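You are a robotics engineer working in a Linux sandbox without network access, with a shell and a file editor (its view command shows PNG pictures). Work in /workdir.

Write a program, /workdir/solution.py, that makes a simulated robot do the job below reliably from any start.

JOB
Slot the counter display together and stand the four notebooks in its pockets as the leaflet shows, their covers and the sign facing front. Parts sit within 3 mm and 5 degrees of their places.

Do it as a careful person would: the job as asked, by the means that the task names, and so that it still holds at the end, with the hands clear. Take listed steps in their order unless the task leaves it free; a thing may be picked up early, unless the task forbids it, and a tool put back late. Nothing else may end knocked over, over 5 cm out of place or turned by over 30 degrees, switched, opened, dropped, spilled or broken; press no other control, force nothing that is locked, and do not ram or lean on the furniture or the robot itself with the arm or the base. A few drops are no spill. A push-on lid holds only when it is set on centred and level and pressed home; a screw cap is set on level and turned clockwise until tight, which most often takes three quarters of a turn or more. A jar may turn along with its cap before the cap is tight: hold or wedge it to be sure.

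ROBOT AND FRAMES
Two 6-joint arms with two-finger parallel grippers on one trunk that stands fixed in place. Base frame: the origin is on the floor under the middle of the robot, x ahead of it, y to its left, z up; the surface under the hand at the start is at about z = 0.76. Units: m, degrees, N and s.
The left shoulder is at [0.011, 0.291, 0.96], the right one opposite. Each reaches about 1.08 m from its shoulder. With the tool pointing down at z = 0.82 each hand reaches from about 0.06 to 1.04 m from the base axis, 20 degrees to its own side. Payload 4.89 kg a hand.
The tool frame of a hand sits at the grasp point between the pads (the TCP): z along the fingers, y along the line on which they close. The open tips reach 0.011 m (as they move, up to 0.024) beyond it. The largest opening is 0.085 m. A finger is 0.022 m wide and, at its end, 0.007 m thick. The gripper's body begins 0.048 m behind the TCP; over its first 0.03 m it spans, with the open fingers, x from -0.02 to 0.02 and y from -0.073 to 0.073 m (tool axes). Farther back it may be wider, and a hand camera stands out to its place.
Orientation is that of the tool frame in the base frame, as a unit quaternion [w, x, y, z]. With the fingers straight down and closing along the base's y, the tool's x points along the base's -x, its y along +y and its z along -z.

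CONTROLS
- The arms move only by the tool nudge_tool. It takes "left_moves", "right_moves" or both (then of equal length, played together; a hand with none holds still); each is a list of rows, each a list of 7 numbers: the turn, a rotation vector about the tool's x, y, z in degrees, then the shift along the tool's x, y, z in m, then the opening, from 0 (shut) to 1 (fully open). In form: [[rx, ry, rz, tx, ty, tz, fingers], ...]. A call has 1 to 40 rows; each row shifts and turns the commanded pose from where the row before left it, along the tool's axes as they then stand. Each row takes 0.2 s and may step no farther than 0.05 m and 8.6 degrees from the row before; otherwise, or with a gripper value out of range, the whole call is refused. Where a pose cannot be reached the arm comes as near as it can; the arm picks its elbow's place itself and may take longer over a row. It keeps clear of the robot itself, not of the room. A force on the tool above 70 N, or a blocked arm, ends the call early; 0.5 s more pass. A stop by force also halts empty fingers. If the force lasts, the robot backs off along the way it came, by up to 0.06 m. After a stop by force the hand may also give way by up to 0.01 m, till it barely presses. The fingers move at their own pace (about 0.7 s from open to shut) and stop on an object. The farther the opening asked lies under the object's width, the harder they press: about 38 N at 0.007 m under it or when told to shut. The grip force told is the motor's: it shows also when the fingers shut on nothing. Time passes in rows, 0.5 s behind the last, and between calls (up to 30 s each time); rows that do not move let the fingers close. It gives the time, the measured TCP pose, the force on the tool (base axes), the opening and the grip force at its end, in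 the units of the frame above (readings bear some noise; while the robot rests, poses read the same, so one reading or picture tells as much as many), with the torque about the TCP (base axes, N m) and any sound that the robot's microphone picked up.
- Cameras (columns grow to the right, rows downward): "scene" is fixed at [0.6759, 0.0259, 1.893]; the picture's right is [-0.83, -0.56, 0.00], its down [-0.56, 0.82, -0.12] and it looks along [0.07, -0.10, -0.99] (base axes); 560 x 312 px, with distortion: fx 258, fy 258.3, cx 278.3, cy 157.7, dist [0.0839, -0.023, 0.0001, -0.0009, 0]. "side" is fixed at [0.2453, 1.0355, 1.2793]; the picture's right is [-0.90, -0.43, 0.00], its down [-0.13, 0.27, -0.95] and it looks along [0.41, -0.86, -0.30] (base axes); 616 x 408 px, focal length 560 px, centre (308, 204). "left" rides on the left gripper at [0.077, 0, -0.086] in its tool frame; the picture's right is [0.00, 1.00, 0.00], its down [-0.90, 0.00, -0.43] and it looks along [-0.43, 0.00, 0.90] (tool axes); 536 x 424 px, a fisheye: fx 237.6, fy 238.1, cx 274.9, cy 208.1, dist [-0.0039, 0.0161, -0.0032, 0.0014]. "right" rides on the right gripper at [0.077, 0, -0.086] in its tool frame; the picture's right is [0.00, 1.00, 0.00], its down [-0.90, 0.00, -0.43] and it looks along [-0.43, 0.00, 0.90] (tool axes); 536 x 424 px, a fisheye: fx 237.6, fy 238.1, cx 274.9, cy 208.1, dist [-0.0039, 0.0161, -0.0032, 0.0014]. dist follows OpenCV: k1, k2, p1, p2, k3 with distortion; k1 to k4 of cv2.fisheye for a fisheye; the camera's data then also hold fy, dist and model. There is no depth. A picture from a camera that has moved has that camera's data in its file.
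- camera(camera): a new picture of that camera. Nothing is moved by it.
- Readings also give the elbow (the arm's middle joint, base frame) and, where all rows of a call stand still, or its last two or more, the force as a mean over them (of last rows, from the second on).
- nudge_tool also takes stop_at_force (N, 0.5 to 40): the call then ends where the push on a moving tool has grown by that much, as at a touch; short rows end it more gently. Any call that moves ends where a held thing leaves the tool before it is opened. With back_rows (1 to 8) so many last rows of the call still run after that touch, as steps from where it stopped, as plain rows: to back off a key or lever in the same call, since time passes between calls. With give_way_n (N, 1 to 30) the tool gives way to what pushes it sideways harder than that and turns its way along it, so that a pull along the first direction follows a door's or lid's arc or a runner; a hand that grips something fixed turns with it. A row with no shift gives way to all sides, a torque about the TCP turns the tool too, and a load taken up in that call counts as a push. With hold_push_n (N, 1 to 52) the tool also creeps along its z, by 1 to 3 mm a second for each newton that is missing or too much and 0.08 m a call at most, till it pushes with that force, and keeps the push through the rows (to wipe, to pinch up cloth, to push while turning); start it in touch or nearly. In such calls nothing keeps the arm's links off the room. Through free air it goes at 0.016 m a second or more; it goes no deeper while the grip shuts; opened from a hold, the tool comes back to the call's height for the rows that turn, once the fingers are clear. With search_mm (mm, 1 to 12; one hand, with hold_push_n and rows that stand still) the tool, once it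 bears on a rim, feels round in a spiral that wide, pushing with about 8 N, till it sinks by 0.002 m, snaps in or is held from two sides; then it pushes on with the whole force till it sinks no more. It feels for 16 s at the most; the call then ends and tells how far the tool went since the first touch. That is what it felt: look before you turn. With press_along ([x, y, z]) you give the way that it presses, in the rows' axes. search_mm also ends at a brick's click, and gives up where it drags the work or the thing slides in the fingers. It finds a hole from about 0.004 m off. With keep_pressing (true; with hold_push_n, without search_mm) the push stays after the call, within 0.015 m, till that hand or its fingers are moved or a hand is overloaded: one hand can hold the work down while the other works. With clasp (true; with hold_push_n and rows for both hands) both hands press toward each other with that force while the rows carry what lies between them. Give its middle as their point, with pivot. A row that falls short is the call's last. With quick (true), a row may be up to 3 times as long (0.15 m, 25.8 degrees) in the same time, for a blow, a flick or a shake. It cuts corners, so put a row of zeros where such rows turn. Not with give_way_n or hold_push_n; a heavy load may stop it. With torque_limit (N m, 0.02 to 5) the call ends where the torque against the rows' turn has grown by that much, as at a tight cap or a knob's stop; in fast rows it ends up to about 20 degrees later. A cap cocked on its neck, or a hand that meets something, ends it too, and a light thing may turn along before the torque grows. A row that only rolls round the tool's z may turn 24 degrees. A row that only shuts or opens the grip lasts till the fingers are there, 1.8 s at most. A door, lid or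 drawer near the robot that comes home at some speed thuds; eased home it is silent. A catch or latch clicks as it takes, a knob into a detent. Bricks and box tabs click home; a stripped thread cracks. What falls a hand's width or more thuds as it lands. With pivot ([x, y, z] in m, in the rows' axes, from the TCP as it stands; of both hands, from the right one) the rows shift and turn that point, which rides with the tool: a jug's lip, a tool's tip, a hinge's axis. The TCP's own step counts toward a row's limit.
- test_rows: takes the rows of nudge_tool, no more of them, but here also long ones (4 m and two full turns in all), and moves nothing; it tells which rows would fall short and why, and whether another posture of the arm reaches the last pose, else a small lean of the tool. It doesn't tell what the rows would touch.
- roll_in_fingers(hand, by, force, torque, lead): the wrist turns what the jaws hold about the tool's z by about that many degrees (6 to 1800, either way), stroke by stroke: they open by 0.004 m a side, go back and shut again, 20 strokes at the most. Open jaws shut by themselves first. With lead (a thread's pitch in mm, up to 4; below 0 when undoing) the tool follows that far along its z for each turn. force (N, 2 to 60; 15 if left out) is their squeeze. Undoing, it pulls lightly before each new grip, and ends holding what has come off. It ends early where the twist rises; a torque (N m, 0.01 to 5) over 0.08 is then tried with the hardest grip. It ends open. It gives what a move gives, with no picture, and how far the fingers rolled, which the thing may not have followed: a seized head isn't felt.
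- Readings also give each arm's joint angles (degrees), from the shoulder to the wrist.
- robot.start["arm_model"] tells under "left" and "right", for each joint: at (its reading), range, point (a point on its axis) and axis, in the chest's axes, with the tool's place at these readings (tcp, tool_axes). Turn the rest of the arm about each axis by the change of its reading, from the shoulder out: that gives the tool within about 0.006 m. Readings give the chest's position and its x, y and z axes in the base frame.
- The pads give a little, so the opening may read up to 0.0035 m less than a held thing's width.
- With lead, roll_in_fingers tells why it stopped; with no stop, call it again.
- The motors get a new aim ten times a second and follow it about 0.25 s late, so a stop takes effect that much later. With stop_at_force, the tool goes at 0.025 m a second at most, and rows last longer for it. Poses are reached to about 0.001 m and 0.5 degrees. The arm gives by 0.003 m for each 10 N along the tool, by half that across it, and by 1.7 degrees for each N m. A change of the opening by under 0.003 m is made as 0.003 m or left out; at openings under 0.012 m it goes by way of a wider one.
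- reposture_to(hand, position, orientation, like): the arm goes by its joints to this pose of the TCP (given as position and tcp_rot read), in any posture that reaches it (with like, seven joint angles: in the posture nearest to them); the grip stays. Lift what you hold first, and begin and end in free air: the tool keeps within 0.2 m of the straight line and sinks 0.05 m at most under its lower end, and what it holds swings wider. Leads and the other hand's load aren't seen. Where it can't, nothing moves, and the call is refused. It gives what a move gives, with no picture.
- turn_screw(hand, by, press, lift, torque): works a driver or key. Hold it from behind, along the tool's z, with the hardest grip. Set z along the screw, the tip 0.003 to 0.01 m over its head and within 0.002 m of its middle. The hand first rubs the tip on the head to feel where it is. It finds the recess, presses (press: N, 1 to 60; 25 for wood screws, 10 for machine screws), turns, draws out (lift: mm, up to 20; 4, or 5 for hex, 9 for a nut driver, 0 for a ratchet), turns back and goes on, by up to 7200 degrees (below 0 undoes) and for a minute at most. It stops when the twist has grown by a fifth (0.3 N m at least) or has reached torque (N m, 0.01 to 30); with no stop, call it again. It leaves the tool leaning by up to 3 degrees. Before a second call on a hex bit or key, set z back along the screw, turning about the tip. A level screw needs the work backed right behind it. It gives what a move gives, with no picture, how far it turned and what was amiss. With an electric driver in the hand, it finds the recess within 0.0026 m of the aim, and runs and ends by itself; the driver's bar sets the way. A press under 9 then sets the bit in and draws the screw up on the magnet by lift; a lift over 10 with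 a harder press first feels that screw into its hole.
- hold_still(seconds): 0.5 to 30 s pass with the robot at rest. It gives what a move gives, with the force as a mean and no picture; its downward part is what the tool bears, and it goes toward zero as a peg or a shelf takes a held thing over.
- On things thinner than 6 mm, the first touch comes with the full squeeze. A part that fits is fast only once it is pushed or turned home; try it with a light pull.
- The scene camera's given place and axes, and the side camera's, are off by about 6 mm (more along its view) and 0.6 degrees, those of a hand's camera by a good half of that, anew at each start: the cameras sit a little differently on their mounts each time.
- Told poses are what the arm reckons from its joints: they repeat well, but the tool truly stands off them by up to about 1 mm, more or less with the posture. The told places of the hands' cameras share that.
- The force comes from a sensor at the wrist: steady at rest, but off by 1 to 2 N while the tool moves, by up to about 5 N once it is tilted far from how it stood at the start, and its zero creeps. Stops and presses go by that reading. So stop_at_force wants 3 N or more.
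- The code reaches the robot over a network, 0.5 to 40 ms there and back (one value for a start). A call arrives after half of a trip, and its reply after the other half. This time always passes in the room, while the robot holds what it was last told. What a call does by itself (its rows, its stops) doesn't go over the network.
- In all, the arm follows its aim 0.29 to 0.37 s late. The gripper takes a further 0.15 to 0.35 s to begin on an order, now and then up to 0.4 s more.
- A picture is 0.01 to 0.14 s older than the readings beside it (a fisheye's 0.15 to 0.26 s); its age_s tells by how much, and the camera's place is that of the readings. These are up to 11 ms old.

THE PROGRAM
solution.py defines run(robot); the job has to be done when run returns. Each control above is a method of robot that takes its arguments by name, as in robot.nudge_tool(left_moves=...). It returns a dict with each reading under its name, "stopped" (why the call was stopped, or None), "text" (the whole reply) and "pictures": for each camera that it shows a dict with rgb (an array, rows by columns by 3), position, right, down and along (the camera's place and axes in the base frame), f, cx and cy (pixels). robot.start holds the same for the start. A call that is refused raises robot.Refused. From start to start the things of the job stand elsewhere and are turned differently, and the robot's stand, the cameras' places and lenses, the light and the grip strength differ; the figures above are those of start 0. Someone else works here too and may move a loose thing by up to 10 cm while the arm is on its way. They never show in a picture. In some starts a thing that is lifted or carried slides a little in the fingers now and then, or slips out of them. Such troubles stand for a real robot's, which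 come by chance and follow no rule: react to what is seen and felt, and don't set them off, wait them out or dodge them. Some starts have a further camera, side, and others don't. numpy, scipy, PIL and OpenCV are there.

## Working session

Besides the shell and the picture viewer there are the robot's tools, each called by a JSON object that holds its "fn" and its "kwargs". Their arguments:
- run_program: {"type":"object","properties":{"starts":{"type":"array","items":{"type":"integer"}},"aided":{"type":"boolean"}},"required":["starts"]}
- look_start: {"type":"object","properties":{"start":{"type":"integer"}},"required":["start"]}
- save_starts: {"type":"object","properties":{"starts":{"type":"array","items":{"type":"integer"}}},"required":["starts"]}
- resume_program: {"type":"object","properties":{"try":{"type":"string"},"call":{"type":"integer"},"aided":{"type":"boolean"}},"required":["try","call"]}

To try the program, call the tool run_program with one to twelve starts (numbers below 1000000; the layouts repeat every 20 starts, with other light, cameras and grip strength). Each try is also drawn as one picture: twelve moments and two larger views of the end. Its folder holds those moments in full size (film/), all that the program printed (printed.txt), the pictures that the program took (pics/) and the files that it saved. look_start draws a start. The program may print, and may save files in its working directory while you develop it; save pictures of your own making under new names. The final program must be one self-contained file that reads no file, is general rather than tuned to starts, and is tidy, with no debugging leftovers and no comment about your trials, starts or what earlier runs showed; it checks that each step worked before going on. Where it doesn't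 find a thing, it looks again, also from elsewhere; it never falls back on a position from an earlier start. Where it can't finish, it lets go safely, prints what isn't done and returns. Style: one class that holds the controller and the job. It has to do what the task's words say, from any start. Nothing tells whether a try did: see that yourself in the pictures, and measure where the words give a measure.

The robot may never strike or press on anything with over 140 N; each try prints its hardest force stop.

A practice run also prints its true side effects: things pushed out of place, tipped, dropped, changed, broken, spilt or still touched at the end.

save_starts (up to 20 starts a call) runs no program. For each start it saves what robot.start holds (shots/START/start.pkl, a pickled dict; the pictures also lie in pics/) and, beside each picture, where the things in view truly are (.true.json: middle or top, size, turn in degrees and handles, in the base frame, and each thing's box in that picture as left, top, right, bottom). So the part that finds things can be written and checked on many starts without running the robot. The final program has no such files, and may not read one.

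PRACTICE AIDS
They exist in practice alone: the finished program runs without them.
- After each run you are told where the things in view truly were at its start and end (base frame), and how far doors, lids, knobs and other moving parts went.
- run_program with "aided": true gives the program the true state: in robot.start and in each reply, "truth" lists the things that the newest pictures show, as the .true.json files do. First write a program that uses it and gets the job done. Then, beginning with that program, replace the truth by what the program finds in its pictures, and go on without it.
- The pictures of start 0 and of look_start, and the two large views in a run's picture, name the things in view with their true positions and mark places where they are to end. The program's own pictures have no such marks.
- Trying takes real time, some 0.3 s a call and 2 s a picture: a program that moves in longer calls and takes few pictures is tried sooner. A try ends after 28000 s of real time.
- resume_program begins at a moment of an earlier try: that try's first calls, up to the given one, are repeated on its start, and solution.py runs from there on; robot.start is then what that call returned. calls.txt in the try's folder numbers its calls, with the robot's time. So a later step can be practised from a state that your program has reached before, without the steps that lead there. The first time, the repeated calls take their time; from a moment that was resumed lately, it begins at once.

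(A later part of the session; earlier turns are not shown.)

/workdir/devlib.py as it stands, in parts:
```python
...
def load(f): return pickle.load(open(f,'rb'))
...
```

```bash
cd /workdir && ls runs/ && cat runs/013_start8/log.txt | cut -c1-220 | tail -90
```

```text
002_start9
003_start9
004_start9
005_start9
006_start9
007_start9
008_start9
009_start9
010_start9
011_start9
012_start9
013_start0
013_start2
013_start5
013_start8
[523 1152s] lower 7 vs seat [-0.73  0.38 37.32] [ 0.    0.13 -0.23] dF [-0.3  0.8  0.2]
[525 1152s] hold orange notebook vs seat [-2.07  0.38 37.2 ] [-0.07  0.8  -0.22] | in hand [-2.15  0.06 -0.05] [-0.06  0.65 -0.01] | holder [0.06 0.77 0.11] [-0.02 -0.01 -0.02] sup 0.73 0.76 case 97
[528 1157s] hold orange notebook vs seat [-1.94  0.37 81.52] [-0.06  0.45 -0.3 ] | in hand [ 0.65 -0.03 -0.61] [ 0.03 -0.34  0.  ] | holder [ 0.1  -0.16 -0.34] [ 0.   -0.02  0.09] sup 0.69 0.81 case 98
[531 1159s] hold orange notebook vs seat [-0.29 -0.14 78.24] [0.09 0.07 0.26] | in hand [-0.43  0.01  0.04] [-0.01  0.16 -0.  ] | holder [-0.09  0.26 -0.27] [-0.    0.01 -0.06] sup 0.69 0.79 case 99
[532 1162s] lower 4 vs seat [-0.19  0.06 65.44] [0.09 0.07 0.26] dF [-0.7 -0.2 -0.7]
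[533 1165s] lower 4 vs seat [ 0.36  0.23 37.24] [0.19 0.18 0.21] dF [-0.5  0.3  1.6]
[534 1166s] lower 7 vs seat [ 0.85  0.04 36.94] [0.12 0.1  0.18] dF [-0.1 -0.8  0. ]
[536 1166s] hold orange notebook vs seat [ 0.17 -0.06 37.03] [0.09 0.18 0.18] | in hand [-0.25  0.03  0.65] [-0.03  0.08 -0.01] | holder [ 0.12 -0.43  0.56] [ 0.    0.01 -0.01] sup 0.65 0.71 case 100
[537 1171s] !!! FAIL RuntimeError('the orange notebook does not go into the base')
[537 1171s] === MOVE orange notebook to base left x -24 z 0 lean 0 flip 0 cost 1.04
[540 1174s] hold orange notebook vs seat [-0.75  1.05 95.53] [-0.04  0.29  0.35] | in hand [0.02 0.14 0.19] [-0.2   0.05  0.1 ] | holder [-0.18 -0.02 -0.3 ] [-0.01  0.02  0.04] sup 0.66 0.75 case 101
[543 1177s] hold orange notebook vs seat [ 0.8   0.02 77.89] [0.16 0.02 0.17] | in hand [-0.08 -0.27 -0.18] [ 0.01  0.23 -0.04] | holder [ 0.05  0.1  -0.04] [ 0.02 -0.03 -0.38] sup 0.69 0.78 case 102
[544 1180s] lower 4 vs seat [ 0.73 -0.37 65.99] [0.08 0.09 0.14] dF [-0.2 -0.1  0.2]
[545 1183s] lower 4 vs seat [ 1.04 -0.28 37.89] [0.16 0.02 0.17] dF [-0.2  0.   1. ]
[546 1184s] lower 7 vs seat [ 0.53 -0.8  37.89] [0.12 0.06 0.06] dF [ 0.8 -0.3 -0.3]
[548 1184s] hold orange notebook vs seat [ 0.42 -0.24 37.37] [ 0.16 -0.   -0.09] | in hand [-0.03  0.36  0.11] [ 0.02 -0.04  0.19] | holder [0.07 0.01 0.61] [0.02 0.02 0.34] sup 0.59 0.73 case 103
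[551 1189s] hold orange notebook vs seat [ 0.66 -0.39 80.51] [ 0.07 -0.1  -0.04] | in hand [ 0.27  0.04 -0.59] [-0.04 -0.14 -0.01] | holder [ 0.04 -0.32 -0.22] [-0.01 -0.02  0.01] sup 0.70 0.79 case 104
[554 1191s] hold orange notebook vs seat [ 0.39  0.47 78.49] [ 0.15 -0.14 -0.1 ] | in hand [-0.15  0.11 -0.03] [ 0.05 -0.05 -0.08] | holder [ 0.07  0.16 -0.3 ] [-0.01  0.03 -0.02] sup 0.70 0.77 case 105
[555 1194s] lower 4 vs seat [-0.1   0.08 64.59] [ 0.07 -0.22 -0.13] dF [ 0.5 -0.2  0.7]
[556 1197s] lower 4 vs seat [ 0.21  0.36 37.09] [ 0.18 -0.17 -0.17] dF [-0.4  0.   0.9]
[557 1198s] lower 7 vs seat [ 0.01 -0.04 37.09] [ 0.18 -0.17 -0.17] dF [ 0.5 -0.6  0.1]
[559 1198s] hold orange notebook vs seat [ 0.01  0.17 37.21] [ 0.18  0.02 -0.08] | in hand [-0.24  0.06  0.65] [0.02 0.19 0.13] | holder [-0.09  0.24  0.53] [-0.   -0.02  0.04] sup 0.57 0.75 case 106
[562 1203s] hold orange notebook vs seat [ 0.09  0.22 80.57] [ 0.16  0.06 -0.01] | in hand [ 0.32 -0.02 -0.55] [0.02 0.03 0.  ] | holder [-0.05 -0.59 -0.13] [0.02 0.   0.  ] sup 0.73 0.78 case 107
[565 1204s] hold orange notebook vs seat [ 0.08  0.18 78.2 ] [ 0.16  0.01 -0.  ] | in hand [-0.22 -0.    0.17] [ 0.   -0.05 -0.  ] | holder [ 0.14  0.12 -0.28] [ 0.01 -0.   -0.  ] sup 0.72 0.79 case 108
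[566 1208s] lower 4 vs seat [ 0.29  0.18 65.4 ] [ 0.16  0.01 -0.  ] dF [0.5 0.3 0.1]
[567 1211s] lower 4 vs seat [-0.37  0.29 37.3 ] [ 0.16  0.01 -0.  ] dF [-0.7  0.3  1.6]
[568 1212s] lower 7 vs seat [-0.34  0.32 36.9 ] [0.06 0.11 0.04] dF [ 0.  -0.6 -1. ]
[570 1212s] hold orange notebook vs seat [-1.57  0.3  37.  ] [0.01 0.82 0.05] | in hand [-1.86  0.02  0.28] [-0.02  0.68 -0.01] | holder [0.05 0.6  0.21] [-0.02 -0.03 -0.02] sup 0.64 0.75 case 109
[573 1217s] hold orange notebook vs seat [-1.38  0.07 80.38] [0.05 0.39 0.02] | in hand [ 1.47 -0.01 -0.49] [ 0.01 -0.39  0.  ] | holder [-0.11 -0.45 -0.13] [0.04 0.03 0.03] sup 0.75 0.78 case 110
[576 1219s] hold orange notebook vs seat [ 0.27 -0.51 77.95] [-0.2  -0.23 -0.01] | in hand [-0.01 -0.02  0.27] [ 0.01 -0.03  0.  ] | holder [ 0.05 -0.18 -0.05] [-0.03 -0.01  0.01] sup 0.71 0.82 case 111
[577 1222s] lower 4 vs seat [ 0.58 -0.41 65.65] [-0.2  -0.23 -0.01] dF [-0.7 -0.3 -0.2]
[578 1225s] lower 4 vs seat [-0.36 -3.03 33.56] [-0.83 -0.08  0.25] dF [-0.6  0.2  1.1]
[579 1226s] lower 7 vs seat [ 0.1  -2.77 33.36] [-0.86  0.18  0.51] dF [ 0.2 -0.3 -0.2]
[581 1226s] hold orange notebook vs seat [-1.41 -2.82 33.66] [-0.86  0.7   0.57] | in hand [-1.98 -0.    0.52] [-0.    0.51 -0.  ] | holder [-0.02  0.43  0.24] [-0.02 -0.   -0.07] sup 0.64 0.77 case 112
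[582 1231s] !!! FAIL RuntimeError('the orange notebook does not go into the base')
[582 1231s] === MOVE orange notebook to base left x -30 z 0 lean -15 flip 0 cost 1.75
[585 1235s] hold orange notebook vs seat [ 1.26  0.17 95.31] [ 0.02 -0.4   0.04] | in hand [1.13 0.02 0.07] [-0.04 -0.19 -0.01] | holder [-0.02 -0.31 -0.11] [0.04 0.   0.03] sup 0.69 0.80 case 113
[588 1238s] hold orange notebook vs seat [-0.52 -0.44 76.98] [-0.19  0.01  0.04] | in hand [ 0.27  0.02 -0.37] [-0.01 -0.15 -0.  ] | holder [-0.1  -0.02  0.04] [-0.01 -0.01  0.01] sup 0.72 0.84 case 114
[589 1241s] lower 4 vs seat [-0.31 -0.14 65.98] [-0.19  0.01  0.04] dF [-0.1 -0.3 -1. ]
[590 1244s] lower 4 vs seat [ 0.03 -0.25 37.28] [-0.19  0.01  0.04] dF [-0.7 -0.1  1.2]
[591 1245s] lower 7 vs seat [-0.24 -0.27 37.18] [-0.16  0.19 -0.04] dF [0.7 0.  0.9]
[593 1245s] hold orange notebook vs seat [-0.72 -0.46 37.14] [-0.14  0.48 -0.01] | in hand [-0.81  0.01  0.2 ] [-0.01  0.29 -0.01] | holder [0.14 0.31 0.24] [-0.01  0.03 -0.03] sup 0.64 0.81 case 115
[596 1250s] hold orange notebook vs seat [-0.48 -0.36 80.16] [-0.21  0.16  0.04] | in hand [ 0.61  0.02 -0.42] [-0.02 -0.13 -0.01] | holder [ 0.19 -0.36 -0.24] [ 0.01 -0.02  0.02] sup 0.73 0.81 case 116
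[597 1253s] lower 4 vs seat [-0.16 -0.27 65.26] [-0.21  0.16  0.04] dF [-0.2  0.4  0.3]
[598 1256s] lower 4 vs seat [-0.15 -0.59 36.66] [-0.18  0.13 -0.04] dF [-0.1 -0.4  2. ]
[599 1258s] lower 7 vs seat [-0.49 -0.59 36.55] [-0.18  0.34 -0.04] dF [0.9 0.2 0.4]
[601 1258s] hold orange notebook vs seat [-1.74 -0.13 37.32] [-0.16  1.04 -0.03] | in hand [-1.83  0.02  0.97] [-0.01  0.71 -0.02] | holder [-0.49  0.58  0.2 ] [ 0.01  0.02 -0.02] sup 0.67 0.74 case 117
[604 1262s] hold orange notebook vs seat [-0.77 -0.49 80.12] [-0.09  0.42 -0.13] | in hand [ 1.44 -0.07 -0.46] [ 0.12 -0.43 -0.13] | holder [ 0.28 -0.52  0.02] [ 0.01 -0.02  0.04] sup 0.67 0.83 case 118
[605 1266s] lower 4 vs seat [-0.34 -0.19 65.02] [-0.09  0.42 -0.13] dF [0.1 0.8 0.8]
[606 1269s] lower 4 vs seat [-1.25 -2.06 33.02] [-0.48  0.52  0.14] dF [-0.5 -0.8 -0.5]
[607 1270s] lower 7 vs seat [-1.07 -2.42 32.83] [-0.66  0.49  0.15] dF [-0.5 -0.5  0.7]
[609 1270s] hold orange notebook vs seat [-1.87 -2.74 33.47] [-0.72  0.89  0.17] | in hand [-1.45 -0.26  0.67] [-0.04  0.37  0.02] | holder [0.09 0.6  0.07] [-0.03 -0.02  0.  ] sup 0.58 0.80 case 119
[612 1275s] hold orange notebook vs seat [-2.69 -0.37 79.98] [-0.08  0.42  0.06] | in hand [ 0.25  0.19 -0.65] [-0.03 -0.04 -0.03] | holder [-0.27 -0.7  -0.09] [0.01 0.03 0.01] sup 0.68 0.81 case 120
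[615 1277s] hold orange notebook vs seat [ 0.    0.21 78.67] [ 0.11 -0.09  0.16] | in hand [ 0.63 -0.06  0.05] [ 0.04 -0.13 -0.03] | holder [ 0.11  0.17 -0.15] [ 0.02 -0.01 -0.06] sup 0.67 0.77 case 121
[616 1280s] lower 4 vs seat [ 0.52  0.61 65.37] [ 0.11 -0.09  0.16] dF [0.  0.7 0.5]
[617 1284s] lower 4 vs seat [ 1.36  1.09 37.28] [ 0.26 -0.09  0.23] dF [-0.5 -1.1  1.1]
[618 1285s] lower 7 vs seat [ 0.98  0.49 37.17] [ 0.14 -0.06  0.09] dF [ 0.5  0.2 -0.3]
[620 1285s] hold orange notebook vs seat [ 0.59  0.39 37.35] [0.28 0.02 0.15] | in hand [-0.84  0.04  0.13] [0.13 0.05 0.03] | holder [ 0.09  0.42 -0.03] [-0.02  0.01 -0.03] sup 0.62 0.72 case 122
[621 1290s] !!! FAIL RuntimeError('the orange notebook does not go into the base')
[621 1290s] Traceback (most recent call last):
  File "solution.py", line 1633, in guarded
    J.build()
    ~~~~~~~^^
  File "solution.py", line 1457, in build
    self.persist(self.move, part, part.home)
    ~~~~~~~~~~~~^^^^^^^^^^^^^^^^^^^^^^^^^^^^
  File "solution.py", line 1433, in persist
    return step(*arguments)
  File "solution.py", line 1625, in move
    return super().move(part, seat)
           ~~~~~~~~~~~~^^^^^^^^^^^^
  File "solution.py", line 1419, in move
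    self.insert(hand, seat)
    ~~~~~~~~~~~^^^^^^^^^^^^
  File "solution.py", line 1354, in insert
    raise RuntimeError(f"the {part.name} does not go into the {seat.on.name}")
RuntimeError: the orange notebook does not go into the base

[622 1290s] final left cheek plywood cheek [ 0. -1.  0.] tilt 2
[622 1290s] final middle cheek plywood cheek [ 0. -1.  0.] tilt 1
[622 1290s] final right cheek plywood cheek [ 0. -1.  0.] tilt 2
[622 1290s] final low panel low cross panel [0.  0.  0.5] tilt 0
[622 1290s] final medium panel medium cross panel [ 0. -1.  1.] tilt 1
[622 1290s] final tall panel tall cross panel [ 0.  -1.   1.5] tilt 1
[622 1290s] final green notebook green display notebook [0.25 0.5  0.  ] tilt 0
[622 1290s] final red notebook red display notebook [-0.75 -0.5   0.  ] tilt 0
[622 1290s] final purple notebook purple display notebook [ 0.25 -1.5   0.  ] tilt 0
[622 1290s] final orange notebook red display notebook [-16.75  -0.5  -30.  ] tilt 0
[622 1290s] final sign display sign [-197.   266.   -12.5] tilt 0
[622 1290s] END
```

```bash
cd /workdir && cat runs/013_start2/log.txt | cut -c1-200
```

```text
[  6   10s] find base score 0.70 [797.59 -86.47 760.  ] -0.0  case 1
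[  6   10s] find panel rack score 0.70 [793.39 226.17 760.  ] -83.0 vs truth [ 1.39 -0.83 -0.  ] yaw 0.0 tilt 0 case 2
[  6   10s] find notebook rack score 0.68 [ 734.25 -459.31  760.  ] -99.0  case 3
[  6   10s] find cheek rack score 0.64 [ 755.39 -309.66  760.  ] -36.0 vs truth [-2.61 -1.66 -0.  ] yaw 1.0 tilt 0 case 4
[ 18   40s] calibrate left [ 0.91 -3.04 -1.9 ] [-0.01 -0.14 -0.24] base [799.54 -79.95 759.51] sup 0.90 vs truth [-0.47  0.04 -0.49] yaw 0.0 tilt 0 case 5
[ 31   71s] calibrate right [ 3.82  4.4  -8.98] [-0.02  0.06  0.22] base [800.38 -79.67 758.1 ] sup 0.88 vs truth [ 0.34  0.32 -1.9 ] yaw -0.1 tilt 0 case 6
[ 32   76s] locate panel rack True agree [0.91 0.66] sup [0.6  0.75 0.77 0.72 0.76] moved [-0.47 -2.09 -1.36] [ 0.   -0.03 -0.32]  case 7
[ 32   76s] locate notebook rack True agree [0.84 0.61] sup [0.63 0.68 0.63 0.61 0.61] moved [ 1.01  1.8  -1.4 ] [-0.01  0.02  0.92]  case 8
[ 32   76s] locate cheek rack True agree [0.93 0.44] sup [0.41 0.54 0.56 0.59] moved [-3.06  3.19 -2.07] [ 0.01 -0.   -1.87]  case 9
[ 32   76s] === MOVE left cheek to base right x 6 z -11 lean 0 flip 0 cost 0.24
[ 34   82s] locate cheek rack True agree [0.96 0.53] sup [0.45 0.66 0.63 0.53] moved [ 1.88 -0.13  0.43] [0.   0.02 0.7 ] vs truth [-1.8   1.46 -1.63] yaw -0.2 tilt 0 case 10
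[ 37   90s] locate cheek rack True agree [0.96 0.55] sup [0.39 0.66 0.63 0.59] moved [-0.02 -0.    0.24] [ 0.03  0.   -0.1 ] vs truth [-1.82  1.46 -1.39] yaw -0.3 tilt 0 case 11
[ 47  115s] hold left cheek vs seat [ 0.07  0.05 34.89] [-0.22  0.49 -0.11] | in hand [ 0.63  0.51 -0.49] [-0.    0.07 -0.03] | holder [-0.23 -0.05 -0.03] [0.07 0.   0.06] sup 0.80 0.83 case 12
[ 50  118s] hold left cheek vs seat [-0.02  0.7  19.28] [ 0.33  0.27 -0.05] | in hand [-0.51 -0.2  -0.33] [0.05 0.16 0.04] | holder [-0.1  -0.02 -0.37] [-0.04  0.04 -0.02] sup 0.82 0.83 case 13
[ 51  120s] lower 4 vs seat [-0.02  0.7  16.38] [ 0.33  0.27 -0.05] dF [ 0.1 -0.2  1.5]
[ 52  126s]   send right 2 {'hold_push_n': 10, 'search_mm': 2.5} err [-0.13 -2.05 16.39] [-1.08  0.68  0.08] F [-0.7  0.8  2.4] gap 4.0 stopped in row 2 (right hand): it sank and bears again, or is he
[ 58  143s] press y 27 level -20 force 14 -> 0.2
[ 60  146s] seated left cheek True [ 0.11 -0.07  0.69] [ 0.47 -0.18 -0.4 ] sup 0.67 vs truth [ 0.19  0.57 -1.45] yaw -0.4 tilt 0 case 14
[ 60  146s] === MOVE middle cheek to base right x 12 z -7 lean 0 flip 0 cost 0.14
[ 64  154s] locate cheek rack True agree [0.92 0.6 ] sup [0.52 0.75 0.62] moved [-0.09  0.44 -0.44] [-0.05 -0.    0.12] vs truth [-1.62  1.88 -1.83] yaw -0.2 tilt 0 case 15
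[ 67  162s] locate cheek rack True agree [0.94 0.6 ] sup [0.53 0.76 0.61] moved [ 3.92 -0.49  0.19] [ 0.02 -0.06 -0.12] vs truth [ 1.19 -0.87 -1.64] yaw -0.3 tilt 0 case 16
[ 75  182s] hold middle cheek vs seat [-0.78  0.34 35.73] [-0.37  0.15  0.24] | in hand [-1.11  0.16  0.4 ] [-0.16  0.36  0.04] | holder [-0.18 -0.19  0.53] [ 0.05 -0.01 -0.07] sup 0.80 0.82 case 17
[ 78  185s] hold middle cheek vs seat [ 0.11 -0.09 18.11] [-0.03 -0.29  0.24] | in hand [ 0.18 -0.22 -0.28] [-0.11 -0.24  0.05] | holder [ 0.05  0.19 -0.11] [ 0.02 -0.03  0.05] sup 0.80 0.82 case 18
[ 79  187s] lower 4 vs seat [-0.3  -0.41  7.92] [-0.03 -0.29  0.24] dF [ 0.3 -0.1  3.2]
[ 80  191s] lower 13 vs seat [ 0.37 -0.5  -0.31] [-0.15 -0.41  0.24] dF [-0.1  0.2 -2.9]
[ 87  210s] press y -76 level -20 force 14 -> -0.2
[ 89  212s] seated middle cheek True [ 0.44 -0.04  0.59] [-0.1  -0.41 -0.07] sup 0.66 vs truth [ 0.53  0.28 -1.21] yaw -0.1 tilt 0 case 19
[ 89  212s] === MOVE right cheek to base right x 6 z -15 lean 0 flip 0 cost 0.07
[ 92  218s] locate cheek rack True agree [0.89 0.63] sup [0.61 0.77] moved [ 0.06 -0.09 -0.5 ] [-0.03  0.02 -0.07] vs truth [ 1.19  0.02 -2.15] yaw -0.3 tilt 0 case 20
[ 95  226s] locate cheek rack True agree [0.85 0.65] sup [0.63 0.72] moved [-0.08 -0.49  1.65] [ 0.05 -0.02 -0.22] vs truth [ 0.82 -0.32 -0.5 ] yaw -0.6 tilt 0 case 21
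[105  250s] hold right cheek vs seat [ 1.17  1.26 35.29] [ 0.24 -0.03  0.06] | in hand [ 1.02  0.56 -0.71] [-0.06  0.17 -0.06] | holder [-0.05  0.02  0.56] [-0.01 -0.03  0.04] sup 0.80 0.83 case 22
[108  252s] hold right cheek vs seat [ 0.22  0.64 19.31] [ 0.29 -0.04  0.08] | in hand [-0.27 -0.31  0.29] [0.06 0.02 0.03] | holder [-0.25 -0.3   0.08] [0.01 0.03 0.  ] sup 0.82 0.84 case 23
[109  254s] lower 4 vs seat [ 0.22  0.54 16.01] [ 0.29 -0.04  0.08] dF [0.1 0.  0.3]
[110  261s]   send right 2 {'hold_push_n': 10, 'search_mm': 2.5} err [ 0.28 -2.13 16.19] [-0.62  0.1   0.08] F [0.8 0.1 1.8] gap 4.0 stopped in row 2 (right hand): it sank and bears again, or is held 
[116  279s] press y -179 level -20 force 14 -> -0.5
[118  281s] seated right cheek True [ 0.22 -0.21  0.37] [ 0.26 -0.16 -0.17] sup 0.69 vs truth [ 0.01  0.93 -1.34] yaw -0.3 tilt 0 case 24
[118  281s] === MOVE low panel to base left x -20 z 0 lean 0 flip 0 cost 0.33
[122  294s] locate panel rack True agree [0.92 0.76] sup [0.63 0.8  0.82 0.82 0.84] moved [-0.99 -0.26  0.61] [-0.02  0.09  0.08] vs truth [-1.11  0.32 -0.75] yaw -0.2 tilt 0 case 25
[125  302s] locate panel rack True agree [0.95 0.74] sup [0.63 0.88 0.77 0.85 0.  ] moved [ 0.46  0.03 -0.09] [ 0.09 -0.08 -0.11] vs truth [-1.06 -0.12 -0.84] yaw -0.4 tilt 0 case 26
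[134  325s] hold low panel vs seat [-0.48  0.5  65.91] [ 0.02 -0.24 -0.25] | in hand [ 0.32 -0.2   0.28] [-0.16 -0.22  0.01] | holder [-0.63 -0.49  1.29] [-0.02  0.03  0.05] sup 0.82 0.79 case 27
[137  327s] hold low panel vs seat [ 0.32 -0.22 49.  ] [-0.1  -0.24 -0.21] | in hand [-0.1   0.03 -0.54] [-0.14  0.01 -0.  ] | holder [ 0.03 -0.03  0.05] [ 0.01  0.03 -0.04] sup 0.82 0.73 case 28
[138  330s] lower 4 vs seat [ 0.37 -0.61 37.64] [-0.26 -0.08 -0.05] dF [-0.4 -0.6  2.1]
[139  336s] lower 13 vs seat [ 0.26  0.12 -1.68] [-0.1  -0.57 -0.21] dF [ 0.   0.2 -0.5]
[145  352s] press y -5 level -20 force 14 -> -0.5
[148  360s] press y -165 level -20 force 14 -> -0.4
[150  363s] seated low panel True [ 0.26 -0.21  0.17] [-1.52  0.05 -0.04] sup 0.82 vs truth [-0.33  0.11 -0.78] yaw -0.1 tilt 1 case 29
[150  363s] === MOVE medium panel to base left x -50 z 3 lean 0 flip 0 cost 0.80
[154  375s] locate panel rack True agree [0.92 0.68] sup [0.7  0.54 0.83 0.57] moved [-0.48  0.37 -0.22] [-0.05  0.09  0.03] vs truth [-0.72  0.38 -1.05] yaw -0.3 tilt 0 case 30
[157  383s] locate panel rack True agree [0.95 0.8 ] sup [0.63 0.91 0.79 0.79] moved [-0.2  -0.05 -0.24] [-0.13 -0.01 -0.06] vs truth [-0.76  0.58 -1.29] yaw -0.4 tilt 0 case 31
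[166  405s] hold medium panel vs seat [-0.19 -1.16 79.84] [-0.16 -0.36 -0.09] | in hand [ 0.31 -0.12  0.8 ] [-0.13 -0.23 -0.01] | holder [ 0.38 -0.15 -0.29] [-0.    0.12 -0.01] sup 0.82 0.84 case 32
[169  408s] hold medium panel vs seat [-0.02 -0.31 61.75] [ 0.26  0.07 -0.08] | in hand [ 0.2  -0.03 -0.05] [ 0.06 -0.02 -0.01] | holder [-0.14 -0.    0.  ] [ 0.03  0.04 -0.02] sup 0.78 0.84 case 33
[170  410s] lower 4 vs seat [ 0.33 -0.53 50.59] [ 0.1  -0.09 -0.08] dF [-0.4 -1.6  2. ]
[171  416s] lower 13 vs seat [ 0.98 -0.    1.22] [ 0.34 -0.01 -0.08] dF [0.4 1.  0.1]
[178  435s] press y -5 level -20 force 14 -> 0.9
[181  443s] press y -165 level -20 force 14 -> 0.2
[183  445s] seated medium panel True [0.26 0.5  0.82] [0.14 0.19 0.1 ] sup 0.77 vs truth [-0.55  0.48  0.71] yaw 0.0 tilt 0 case 34
[183  445s] === MOVE sign to panel rack left x 0 z -11 lean 0 flip 0 cost 0.06
[186  454s] locate panel rack True agree [0.88 0.74] sup [0.81 0.77 0.54] moved [0.53 0.09 0.2 ] [ 0.11 -0.02 -0.2 ] vs truth [-0.65  0.06 -1.09] yaw -0.6 tilt 0 case 35
[189  462s] locate panel rack True agree [0.77 0.67] sup [0.79 0.79 0.38] moved [-0.05 -0.26 -0.39] [-0.04  0.01  0.09] vs truth [-0.9   0.09 -1.48] yaw -0.5 tilt 0 case 36
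[198  486s] hold sign vs seat [-1.64 -0.33 43.42] [-0.28  0.47 -0.07] | in hand [-0.5   0.37  2.14] [ 0.11  0.17 -0.03] | holder [ 0.35 -0.01  0.73] [ 0.13 -0.01  0.18] sup 0.77 0.72 case 37
[201  488s] hold sign vs seat [-1.04  0.65 24.74] [ 0.18  0.17 -0.02] | in hand [-0.72  0.11  0.04] [-0.03  0.02 -0.02] | holder [-0.29  0.06  0.39] [-0.02 -0.03 -0.07] sup 0.78 0.67 case 38
[202  491s] lower 4 vs seat [-1.12  0.85 12.94] [ 0.18  0.17 -0.02] dF [-0.2  0.2 -0.2]
[203  494s] lower 4 vs seat [-1.4   0.97  0.64] [ 0.18  0.17 -0.02] dF [-0.2  0.5  1.9]
[207  499s] seated sign True [-0.34  0.05  0.91] [ 0.   -0.19 -0.1 ] sup 0.65 vs truth [ 1.23  0.94 -0.85] yaw -0.4 tilt 1 case 39
[207  499s] === MOVE tall panel to base left x -100 z 3 lean 0 flip 0 cost 1.10
[211  511s] locate panel rack True agree [0.93 0.73] sup [0.65 0.68 0.73] moved [-0.1   0.31 -0.8 ] [-0.05 -0.17 -0.22] vs truth [-0.75  1.28 -1.92] yaw -0.5 tilt 0 case 40
[214  519s] locate panel rack True agree [0.96 0.69] sup [0.67 0.9  0.84] moved [0.87 0.18 0.57] [-0.02  0.11  0.29] vs truth [-0.47  0.41 -1.34] yaw -0.2 tilt 0 case 41
[223  540s] hold tall panel vs seat [-1.32 -0.39 91.38] [-0.32  0.61  0.03] | in hand [-0.69  0.04 -0.27] [-0.03  0.58  0.05] | holder [ 0.43 -0.05 -0.59] [ 0.01 -0.08 -0.08] sup 0.69 0.71 case 42
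[226  543s] hold tall panel vs seat [ 0.21 -0.63 74.58] [-0.23 -0.41 -0.08] | in hand [ 0.45 -0.    0.93] [-0.06 -0.52 -0.06] | holder [ 0.09 -0.15  0.27] [ 0.02 -0.01  0.05] sup 0.76 0.72 case 43
[227  546s] lower 4 vs seat [ 0.85 -0.43 62.85] [-0.39 -0.73 -0.08] dF [ 0.5 -1.1  2.5]
[228  551s] lower 13 vs seat [ 1.17  0.3  12.18] [-0.06 -0.41 -0.08] dF [ 0.1 -0.7 -5.6]
[233  569s]   send left 12 {'stop_at_force': 20} err [-2.05  0.67 -3.76] [-0.19 -0.24  0.09] F [1.6 2.4 7.7] gap 0.0  []
[234  570s]   send left 4 {} err [ 1.83 -0.53  4.22] [-0.12 -0.02  0.08] F [ 1.6  1.4 -0.2] gap 0.0  []
[234  570s] press y -1 level 4 force 20 -> 8.5
[239  582s] press y -161 level 4 force 20 -> 3.1
[242  590s] press y -1 level -20 force 14 -> 3.2
[245  599s] press y -161 level -20 force 14 -> 0.5
[248  608s] press y -1 level -25 force 26 -> 0.7
[251  617s] press y -161 level -25 force 26 -> 0.2
[253  619s] seated tall panel False [ 1.08 -1.12 -0.02] [-0.79 -1.81 -0.15] sup 0.34 vs truth [-1.34  1.29 -1.08] yaw -0.2 tilt 2 case 44
[253  619s] !!! FAIL RuntimeError('the tall panel does not sit right')
[253  619s] === MOVE tall panel to base right x 0 z 3 lean 0 flip 1 cost 0.58
[255  624s] locate base True agree [0.95 0.64] sup [0.46 0.76 0.7  0.74 0.43 0.52 0.43] moved [ 0.87 -0.46 -0.51] [-0.08 -0.06 -0.1 ] vs truth [-0.25 -0.67 -1.05] yaw -0.2 tilt 0 case 45
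[261  643s] press y 2 level -20 force 14 -> 1.0
[264  651s] press y -158 level -20 force 14 -> 0.1
[266  653s] seated tall panel True [ 0.36 -0.56  1.01] [-1.17  0.16  0.  ] sup 0.73 vs truth [ 0.24 -0.02 -0.56] yaw -0.1 tilt 2 case 46
[266  653s] === MOVE green notebook to base right x 0 z 0 lean 0 flip 1 cost 0.09
[268  658s] locate notebook rack True agree [0.78 0.7 ] sup [0.69 0.74 0.72 0.76 0.74] moved [ 1.54  0.39 -0.14] [ 0.03 -0.02  0.12] vs truth [-0.97 -0.17 -1.04] yaw 0.0 tilt 0 case 47
[271  666s] locate notebook rack True agree [0.8  0.72] sup [0.58 0.56 0.78 0.68 0.8 ] moved [ 0.14 -0.33  0.21] [-0.05 -0.02 -0.1 ] vs truth [-1.3  -0.26 -0.83] yaw -0.1 tilt 0 case 48
[281  695s] hold green notebook vs seat [ -0.03  -1.07 100.38] [-0.38  0.1  -0.34] | in hand [-0.16 -0.68  0.39] [-0.37  0.2  -0.06] | holder [ 0.45  0.09 -0.01] [ 0.07 -0.03  0.1 ] sup 0.65 0.80 case
[284  698s] hold green notebook vs seat [-0.1  -0.4  84.32] [-0.34  0.14  0.35] | in hand [-0.25 -0.53  0.63] [-0.18  0.31  0.16] | holder [ 0.03 -0.04 -0.28] [ 0.03 -0.02 -0.05] sup 0.75 0.81 case 50
[285  701s] lower 4 vs seat [-0.17 -0.47 70.02] [-0.34  0.14  0.35] dF [-0.1  0.4 -0.3]
[286  708s] lower 4 vs seat [ 0.59 -0.11  1.32] [-0.34  0.14  0.35] dF [-0.2 -0.6  1.1]
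[290  713s] seated green notebook True [-0.41  0.01  0.56] [ 0.28 -0.2  -0.23] sup 0.62 vs truth [-1.15  1.84 -0.99] yaw -0.3 tilt 0 case 51
[290  713s] === MOVE red notebook to base right x 0 z 0 lean 0 flip 1 cost 0.09
[294  725s] locate notebook rack True agree [0.79 0.72] sup [0.77 0.79 0.8  0.69] moved [-0.37  1.1  -0.23] [0.04 0.   0.25] vs truth [ 0.82 -0.04 -1.06] yaw 0.2 tilt 0 case 52
[297  734s] locate notebook rack True agree [0.67 0.69] sup [0.66 0.73 0.83 0.66] moved [-0.14 -0.82 -0.35] [-0.03 -0.   -0.02] vs truth [ 0.04  0.21 -1.41] yaw 0.2 tilt 0 case 53
[306  758s] hold red notebook vs seat [ -0.84  -0.66 100.56] [-0.39  0.48  0.11] | in hand [-0.25 -0.47  0.38] [-0.34  0.28 -0.03] | holder [-0.36  0.08 -0.34] [-0.01 -0.02 -0.04] sup 0.82 0.76 case 5
[309  760s] hold red notebook vs seat [-0.6  -0.78 84.1 ] [-0.04  0.32  0.13] | in hand [-0.1  -0.45  0.81] [-0.15  0.15  0.05] | holder [-0.05 -0.13 -0.02] [-0.01  0.01  0.02] sup 0.80 0.74 case 55
[310  764s] lower 4 vs seat [-0.57 -0.66 69.9 ] [-0.04  0.32  0.13] dF [ 0.1 -0.1  0.2]
[311  770s] lower 4 vs seat [-0.34 -0.02  1.2 ] [-0.12  0.23  0.13] dF [-0.2  0.1  0.6]
[315  776s] seated red notebook True [-1.32 -1.62  0.42] [-0.64 -0.38 -1.58] sup 0.54 vs truth [-1.6   2.03 -1.16] yaw -1.7 tilt 0 case 56
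[315  776s] === MOVE purple notebook to base right x 0 z 0 lean 0 flip 1 cost 0.25
[321  792s] locate notebook rack True agree [0.93 0.71] sup [0.63 0.82 0.74] moved [ 0.08  0.68 -0.81] [ 0.03 -0.01 -0.09] vs truth [ 0.69  0.04 -2.22] yaw 0.1 tilt 0 case 57
[324  800s] locate notebook rack True agree [0.91 0.72] sup [0.61 0.59 0.76] moved [ 0.27 -0.72  1.06] [-0.1   0.02 -0.2 ] vs truth [-0.03 -0.15 -1.16] yaw -0.1 tilt 0 case 58
[332  822s] hold purple notebook vs seat [-1.58  1.24 95.11] [ 0.15  0.38 -0.19] | in hand [-0.92  0.34  1.16] [-0.07  0.32 -0.12] | holder [ 0.2  -0.38  0.81] [-0.02 -0.08  0.06] sup 0.82 0.70 case 5
[335  825s] hold purple notebook vs seat [-0.19 -0.44 77.69] [-0.08 -0.1  -0.17] | in hand [-0.22  0.37 -0.81] [ 0.12 -0.06 -0.04] | holder [ 0.01  0.19 -0.29] [0.01 0.05 0.01] sup 0.80 0.81 case 60
[336  828s] lower 4 vs seat [-0.06 -0.32 65.79] [-0.08 -0.1  -0.17] dF [-0.3  0.6  0.3]
[337  834s] lower 4 vs seat [ 0.68  0.11 -0.3 ] [ 0.   -0.19 -0.17] dF [ 0.  -0.1  1.1]
[341  840s] seated purple notebook True [ 0.38 -0.28  0.08] [ 0.03 -0.07  0.05] sup 0.81 vs truth [-0.21  0.45 -1.35] yaw -0.1 tilt 0 case 61
[341  840s] === MOVE orange notebook to base right x 0 z 0 lean -15 flip 1 cost 0.52
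[344  850s] locate notebook rack True agree [0.84 0.76] sup [0.82 0.77] moved [0.29 1.17 0.13] [ 0.06 -0.02  0.35] vs truth [ 1.07 -0.59 -1.04] yaw 0.2 tilt 0 case 62
[347  858s] locate notebook rack True agree [0.83 0.7 ] sup [0.68 0.6 ] moved [0.64 0.26 1.04] [-0.02  0.02 -0.18] vs truth [ 1.25 -1.27  0.  ] yaw 0.0 tilt 0 case 63
[356  882s] hold orange notebook vs seat [-1.61  0.39 95.28] [-0.01  0.39 -0.43] | in hand [-1.13  0.23 -0.08] [-0.07  0.22 -0.03] | holder [-0.05  0.24 -0.03] [ 0.   -0.01  0.06] sup 0.76 0.83 case 6
[359  884s] hold orange notebook vs seat [-0.31  1.13 79.09] [0.4  0.06 0.09] | in hand [-0.08 -0.02  0.5 ] [ 0.02 -0.02  0.04] | holder [-0.22  0.28 -0.09] [-0.01  0.01 -0.04] sup 0.72 0.78 case 65
[362  886s] hold orange notebook vs seat [ 0.26  1.11 77.21] [ 0.38 -0.33  0.09] | in hand [ 0.77  0.05 -0.54] [-0.02 -0.41 -0.01] | holder [ 0.06 -0.33 -0.04] [-0.02  0.   -0.01] sup 0.75 0.77 case 6
[365  888s] hold orange notebook vs seat [-1.09 -0.35 78.47] [-0.04  0.97  0.03] | in hand [-1.39  0.37  0.28] [ 0.06  0.99 -0.05] | holder [0.16 0.09 0.  ] [0.   0.   0.07] sup 0.75 0.84 case 67
[366  891s] lower 4 vs seat [-1.57 -0.12 65.17] [-0.04  0.97  0.03] dF [ 0.6 -0.6  0.2]
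[367  894s] lower 4 vs seat [-0.82 -1.46 34.97] [-0.12  1.05  0.04] dF [-0.5  0.6  0.9]
[368  896s] lower 7 vs seat [-0.45 -1.3  33.77] [-0.25  1.06  0.3 ] dF [-1.3 -0.8  1.1]
[370  896s] hold orange notebook vs seat [ 1.41 -0.94 33.48] [-0.24 -0.04  0.43] | in hand [ 1.98  0.08 -0.22] [ 0.05 -1.15  0.15] | holder [-0.19 -0.17  0.08] [-0.04 -0.04  0.03] sup 0.61 0.77 case 6
[373  901s] hold orange notebook vs seat [ 0.14 -0.13 81.48] [ 0.13  0.45 -0.13] | in hand [-1.62 -0.47  0.25] [-0.09  0.71 -0.15] | holder [0.12 0.15 0.01] [ 0.05  0.03 -0.06] sup 0.75 0.84 case 69
[376  902s] hold orange notebook vs seat [-0.48  0.04 78.37] [-0.28  0.45 -0.15] | in hand [-0.23  0.23  0.39] [-0.03  0.33 -0.  ] | holder [-0.18 -0.14 -0.  ] [ 0.   -0.05 -0.02] sup 0.77 0.83 case 7
[377  906s] lower 4 vs seat [-0.16  0.16 65.67] [-0.28  0.45 -0.15] dF [-0.1  0.   0.1]
[378  909s] lower 4 vs seat [-0.22  0.39 37.97] [-0.28  0.45 -0.15] dF [ 0.3 -0.2  1.7]
[379  910s] lower 7 vs seat [-0.36  0.52 37.77] [-0.19  0.7  -0.08] dF [-0.5 -0.1 -0.8]
[381  910s] hold orange notebook vs seat [ 1.78  0.06 37.56] [-0.25 -0.38 -0.16] | in hand [ 2.09 -0.27 -0.39] [-0.04 -1.09 -0.13] | holder [ 0.17  0.03 -0.19] [-0.01 -0.02 -0.05] sup 0.72 0.84 case 7
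[384  915s] hold orange notebook vs seat [-0.9  -0.45 80.69] [-0.15  0.46 -0.21] | in hand [-2.24  0.17  0.2 ] [0.12 0.93 0.01] | holder [-0.12  0.04  0.14] [0.01 0.06 0.07] sup 0.74 0.82 case 72
[387  917s] hold orange notebook vs seat [ 1.39 -0.15 77.29] [-0.07 -0.57  0.27] | in hand [ 0.81 -0.02 -0.98] [-0.04 -0.29  0.02] | holder [ 0.2  -0.   -0.09] [ 0.01 -0.02  0.01] sup 0.75 0.82 case 7
[388  920s] lower 4 vs seat [ 1.41 -0.03 65.29] [-0.07 -0.57  0.27] dF [ 0.3 -0.1  0.2]
[389  926s] lower 4 vs seat [ 1.09  0.05 -0.11] [-0.08 -0.4   0.19] dF [-0.5 -0.5  1.3]
[393  931s] seated orange notebook True [ 0.74 -1.24 -0.08] [-0.54 -0.1   0.21] sup 0.81 vs truth [-0.38  0.77 -1.79] yaw 0.1 tilt 0 case 74
[393  931s] === MOVE sign to base right x 0 z -7 lean -30 flip 1 cost 0.55
[397  942s] locate panel rack True agree [0.89 0.66] sup [0.8 0.4] moved [ 1.22 -0.02  0.27] [-0.03  0.03 -0.21] vs truth [-0.34 -0.8  -1.08] yaw -0.5 tilt 0 case 75
[400  950s] locate panel rack True agree [0.94 0.75] sup [0.77 0.85] moved [-0.6   0.06 -0.75] [ 0.07  0.   -0.07] vs truth [-0.37 -0.21 -1.83] yaw -0.5 tilt 0 case 76
[408  975s] hold sign vs seat [-0.64  1.02 99.57] [ 0.16 -0.37 -0.19] | in hand [-0.59  0.02 -0.13] [-0.16 -0.34 -0.1 ] | holder [-0.49 -0.87  0.19] [-0.06  0.03  0.15] sup 0.82 0.64 case 77
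[411  977s] hold sign vs seat [-0.57  0.29 82.67] [ 0.08  0.14 -0.17] | in hand [-0.24  0.38 -0.38] [ 0.11 -0.07 -0.17] | holder [ 0.03  0.25 -0.07] [ 0.01 -0.    0.02] sup 0.79 0.64 case 78
[412  980s] lower 4 vs seat [-0.66  0.02 70.57] [ 0.08  0.14 -0.17] dF [-0.5 -0.1  0.5]
[413  988s] lower 13 vs seat [-0.99  0.96  0.39] [ 0.27  0.37 -0.39] dF [0.3 0.3 1.2]
[419 1007s] press y 2 level -20 force 14 -> 0.6
[422 1014s] press y -158 level -20 force 14 -> 0.7
[424 1016s] seated sign True [ 0.63 -2.39 -0.77] [-0.7  -0.28 -0.2 ] sup 0.67 vs truth [-0.6   0.34 -2.63] yaw -0.2 tilt 0 case 79
[428 1025s] END
```

```bash
cd /workdir && python3 -c "
import json,glob
seen=set()
for f in sorted(glob.glob('shots/0/pics/*.true.json')):
    for t in json.load(open(f))['things']:
        if t['name'] not in seen: seen.add(t['name']); print(t)
"; for s in 0 2 5 8; do grep -h final runs/013_start$s/log.txt | head -6; tail -30 runs/013_start$s/printed.txt | cut -c1-300; done; ls runs/013_start8 | grep -v -e view_ -e case_ -e state_
```

```text
{'name': 'plywood cheek', 'centre': [0.843, -0.259, 0.816], 'size': [0.004, 0.092, 0.096], 'yaw': -106.0, 'tilt': 0, 'foot_top_z': [0.768, 0.864], 'box': [124, 255, 147, 305]}
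{'name': 'low cross panel', 'centre': [0.751, 0.201, 0.795], 'size': [0.236, 0.004, 0.055], 'yaw': -62.0, 'tilt': 0, 'foot_top_z': [0.768, 0.823], 'box': [281, 216, 388, 276]}
{'name': 'medium cross panel', 'centre': [0.795, 0.224, 0.808], 'size': [0.236, 0.004, 0.08], 'yaw': -62.0, 'tilt': 0, 'foot_top_z': [0.768, 0.848], 'box': [291, 234, 398, 299]}
{'name': 'tall cross panel', 'centre': [0.839, 0.247, 0.82], 'size': [0.236, 0.004, 0.105], 'yaw': -62.0, 'tilt': 0, 'foot_top_z': [0.768, 0.873], 'box': [299, 258, 407, 322]}
{'name': 'display sign', 'centre': [0.881, 0.269, 0.881], 'size': [0.236, 0.004, 0.225], 'yaw': -62.0, 'tilt': 2, 'foot_top_z': [0.768, 0.993], 'box': [307, 287, 416, 373]}
{'name': 'green display notebook', 'centre': [0.722, -0.474, 0.841], 'size': [0.094, 0.007, 0.146], 'yaw': -103.0, 'tilt': 0, 'foot_top_z': [0.768, 0.914], 'box': [26, 222, 87, 265]}
{'name': 'purple display notebook', 'centre': [0.77, -0.485, 0.841], 'size': [0.094, 0.007, 0.146], 'yaw': -103.0, 'tilt': 0, 'foot_top_z': [0.768, 0.914], 'box': [30, 235, 91, 282]}
{'name': 'red display notebook', 'centre': [0.819, -0.496, 0.841], 'size': [0.094, 0.007, 0.146], 'yaw': -103.0, 'tilt': 0, 'foot_top_z': [0.768, 0.914], 'box': [36, 248, 95, 297]}
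{'name': 'orange display notebook', 'centre': [0.868, -0.507, 0.841], 'size': [0.094, 0.007, 0.146], 'yaw': -103.0, 'tilt': 0, 'foot_top_z': [0.768, 0.914], 'box': [41, 259, 101, 311]}
{'name': 'notebook holder', 'centre': [0.795, -0.49, 0.781], 'size': [0.1, 0.198, 0.043], 'yaw': -103.0, 'tilt': 0, 'foot_top_z': [0.76, 0.803], 'box': [53, 210, 100, 281]}
[505 1103s] final left cheek plywood cheek [ 1. -1.  0.] tilt 1
[505 1103s] final middle cheek plywood cheek [ 0. -1.  0.] tilt 1
[505 1103s] final right cheek plywood cheek [ 0. -1.  0.] tilt 1
[505 1103s] final low panel low cross panel [0.  0.  0.5] tilt 2
[505 1103s] final medium panel medium cross panel [ 0. -1. -0.] tilt 1
[505 1103s] final tall panel tall cross panel [ 0.  -1.   0.5] tilt 1
[227  560s] !!! FAIL RuntimeError('the tall panel does not sit right')
the tall panel does not sit right; trying again
[322  795s] !!! FAIL RuntimeError('the purple notebook does not sit right')
the purple notebook does not sit right; trying again
[442 1039s] !!! FAIL RuntimeError('the sign does not come over its place')
the sign does not come over its place; trying again
[463 1062s] !!! FAIL RuntimeError('the sign does not come over its place')
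the sign does not come over its place; trying again
[482 1080s] !!! FAIL RuntimeError('the sign does not come over its place')
the sign does not come over its place; trying again
[504 1103s] !!! FAIL RuntimeError('the sign does not come over its place')
[505 1103s] END
[253  619s] !!! FAIL RuntimeError('the tall panel does not sit right')
the tall panel does not sit right; trying again
[428 1025s] END
[120  263s] final left cheek plywood cheek [0. 1. 1.] tilt 1
[120  263s] final middle cheek plywood cheek [0. 2. 0.] tilt 3
[120  263s] final right cheek plywood cheek [  0. 105.   0.] tilt 3
[120  263s] final low panel low cross panel [-39.  284.  -12.5] tilt 0
[120  263s] final medium panel low cross panel [-55. 284. -25.] tilt 0
[120  263s] final tall panel low cross panel [-71.  284.  -37.5] tilt 0
[ 96  221s] !!! FAIL RuntimeError('the middle cheek does not sit right')
the middle cheek does not sit right; trying again
[103  234s] !!! FAIL RuntimeError('the middle cheek does not sit right')
the middle cheek does not sit right; trying again
[110  247s] !!! FAIL RuntimeError('the middle cheek does not sit right')
the middle cheek does not sit right; trying again
[119  263s] !!! FAIL RuntimeError('the middle cheek does not sit right')
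[120  263s] END
[622 1290s] final left cheek plywood cheek [ 0. -1.  0.] tilt 2
[622 1290s] final middle cheek plywood cheek [ 0. -1.  0.] tilt 1
[622 1290s] final right cheek plywood cheek [ 0. -1.  0.] tilt 2
[622 1290s] final low panel low cross panel [0.  0.  0.5] tilt 0
[622 1290s] final medium panel medium cross panel [ 0. -1.  1.] tilt 1
[622 1290s] final tall panel tall cross panel [ 0.  -1.   1.5] tilt 1
[279  668s] !!! FAIL RuntimeError('the tall panel does not sit right')
the tall panel does not sit right; trying again
[488 1108s] !!! FAIL RuntimeError('the orange notebook does not go into the base')
the orange notebook does not go into the base; trying again
[537 1171s] !!! FAIL RuntimeError('the orange notebook does not go into the base')
the orange notebook does not go into the base; trying again
[582 1231s] !!! FAIL RuntimeError('the orange notebook does not go into the base')
the orange notebook does not go into the base; trying again
[621 1290s] !!! FAIL RuntimeError('the orange notebook does not go into the base')
[622 1290s] END
calls.txt
film
film.png
log.txt
pics
printed.txt
solution.py
start.pkl
```

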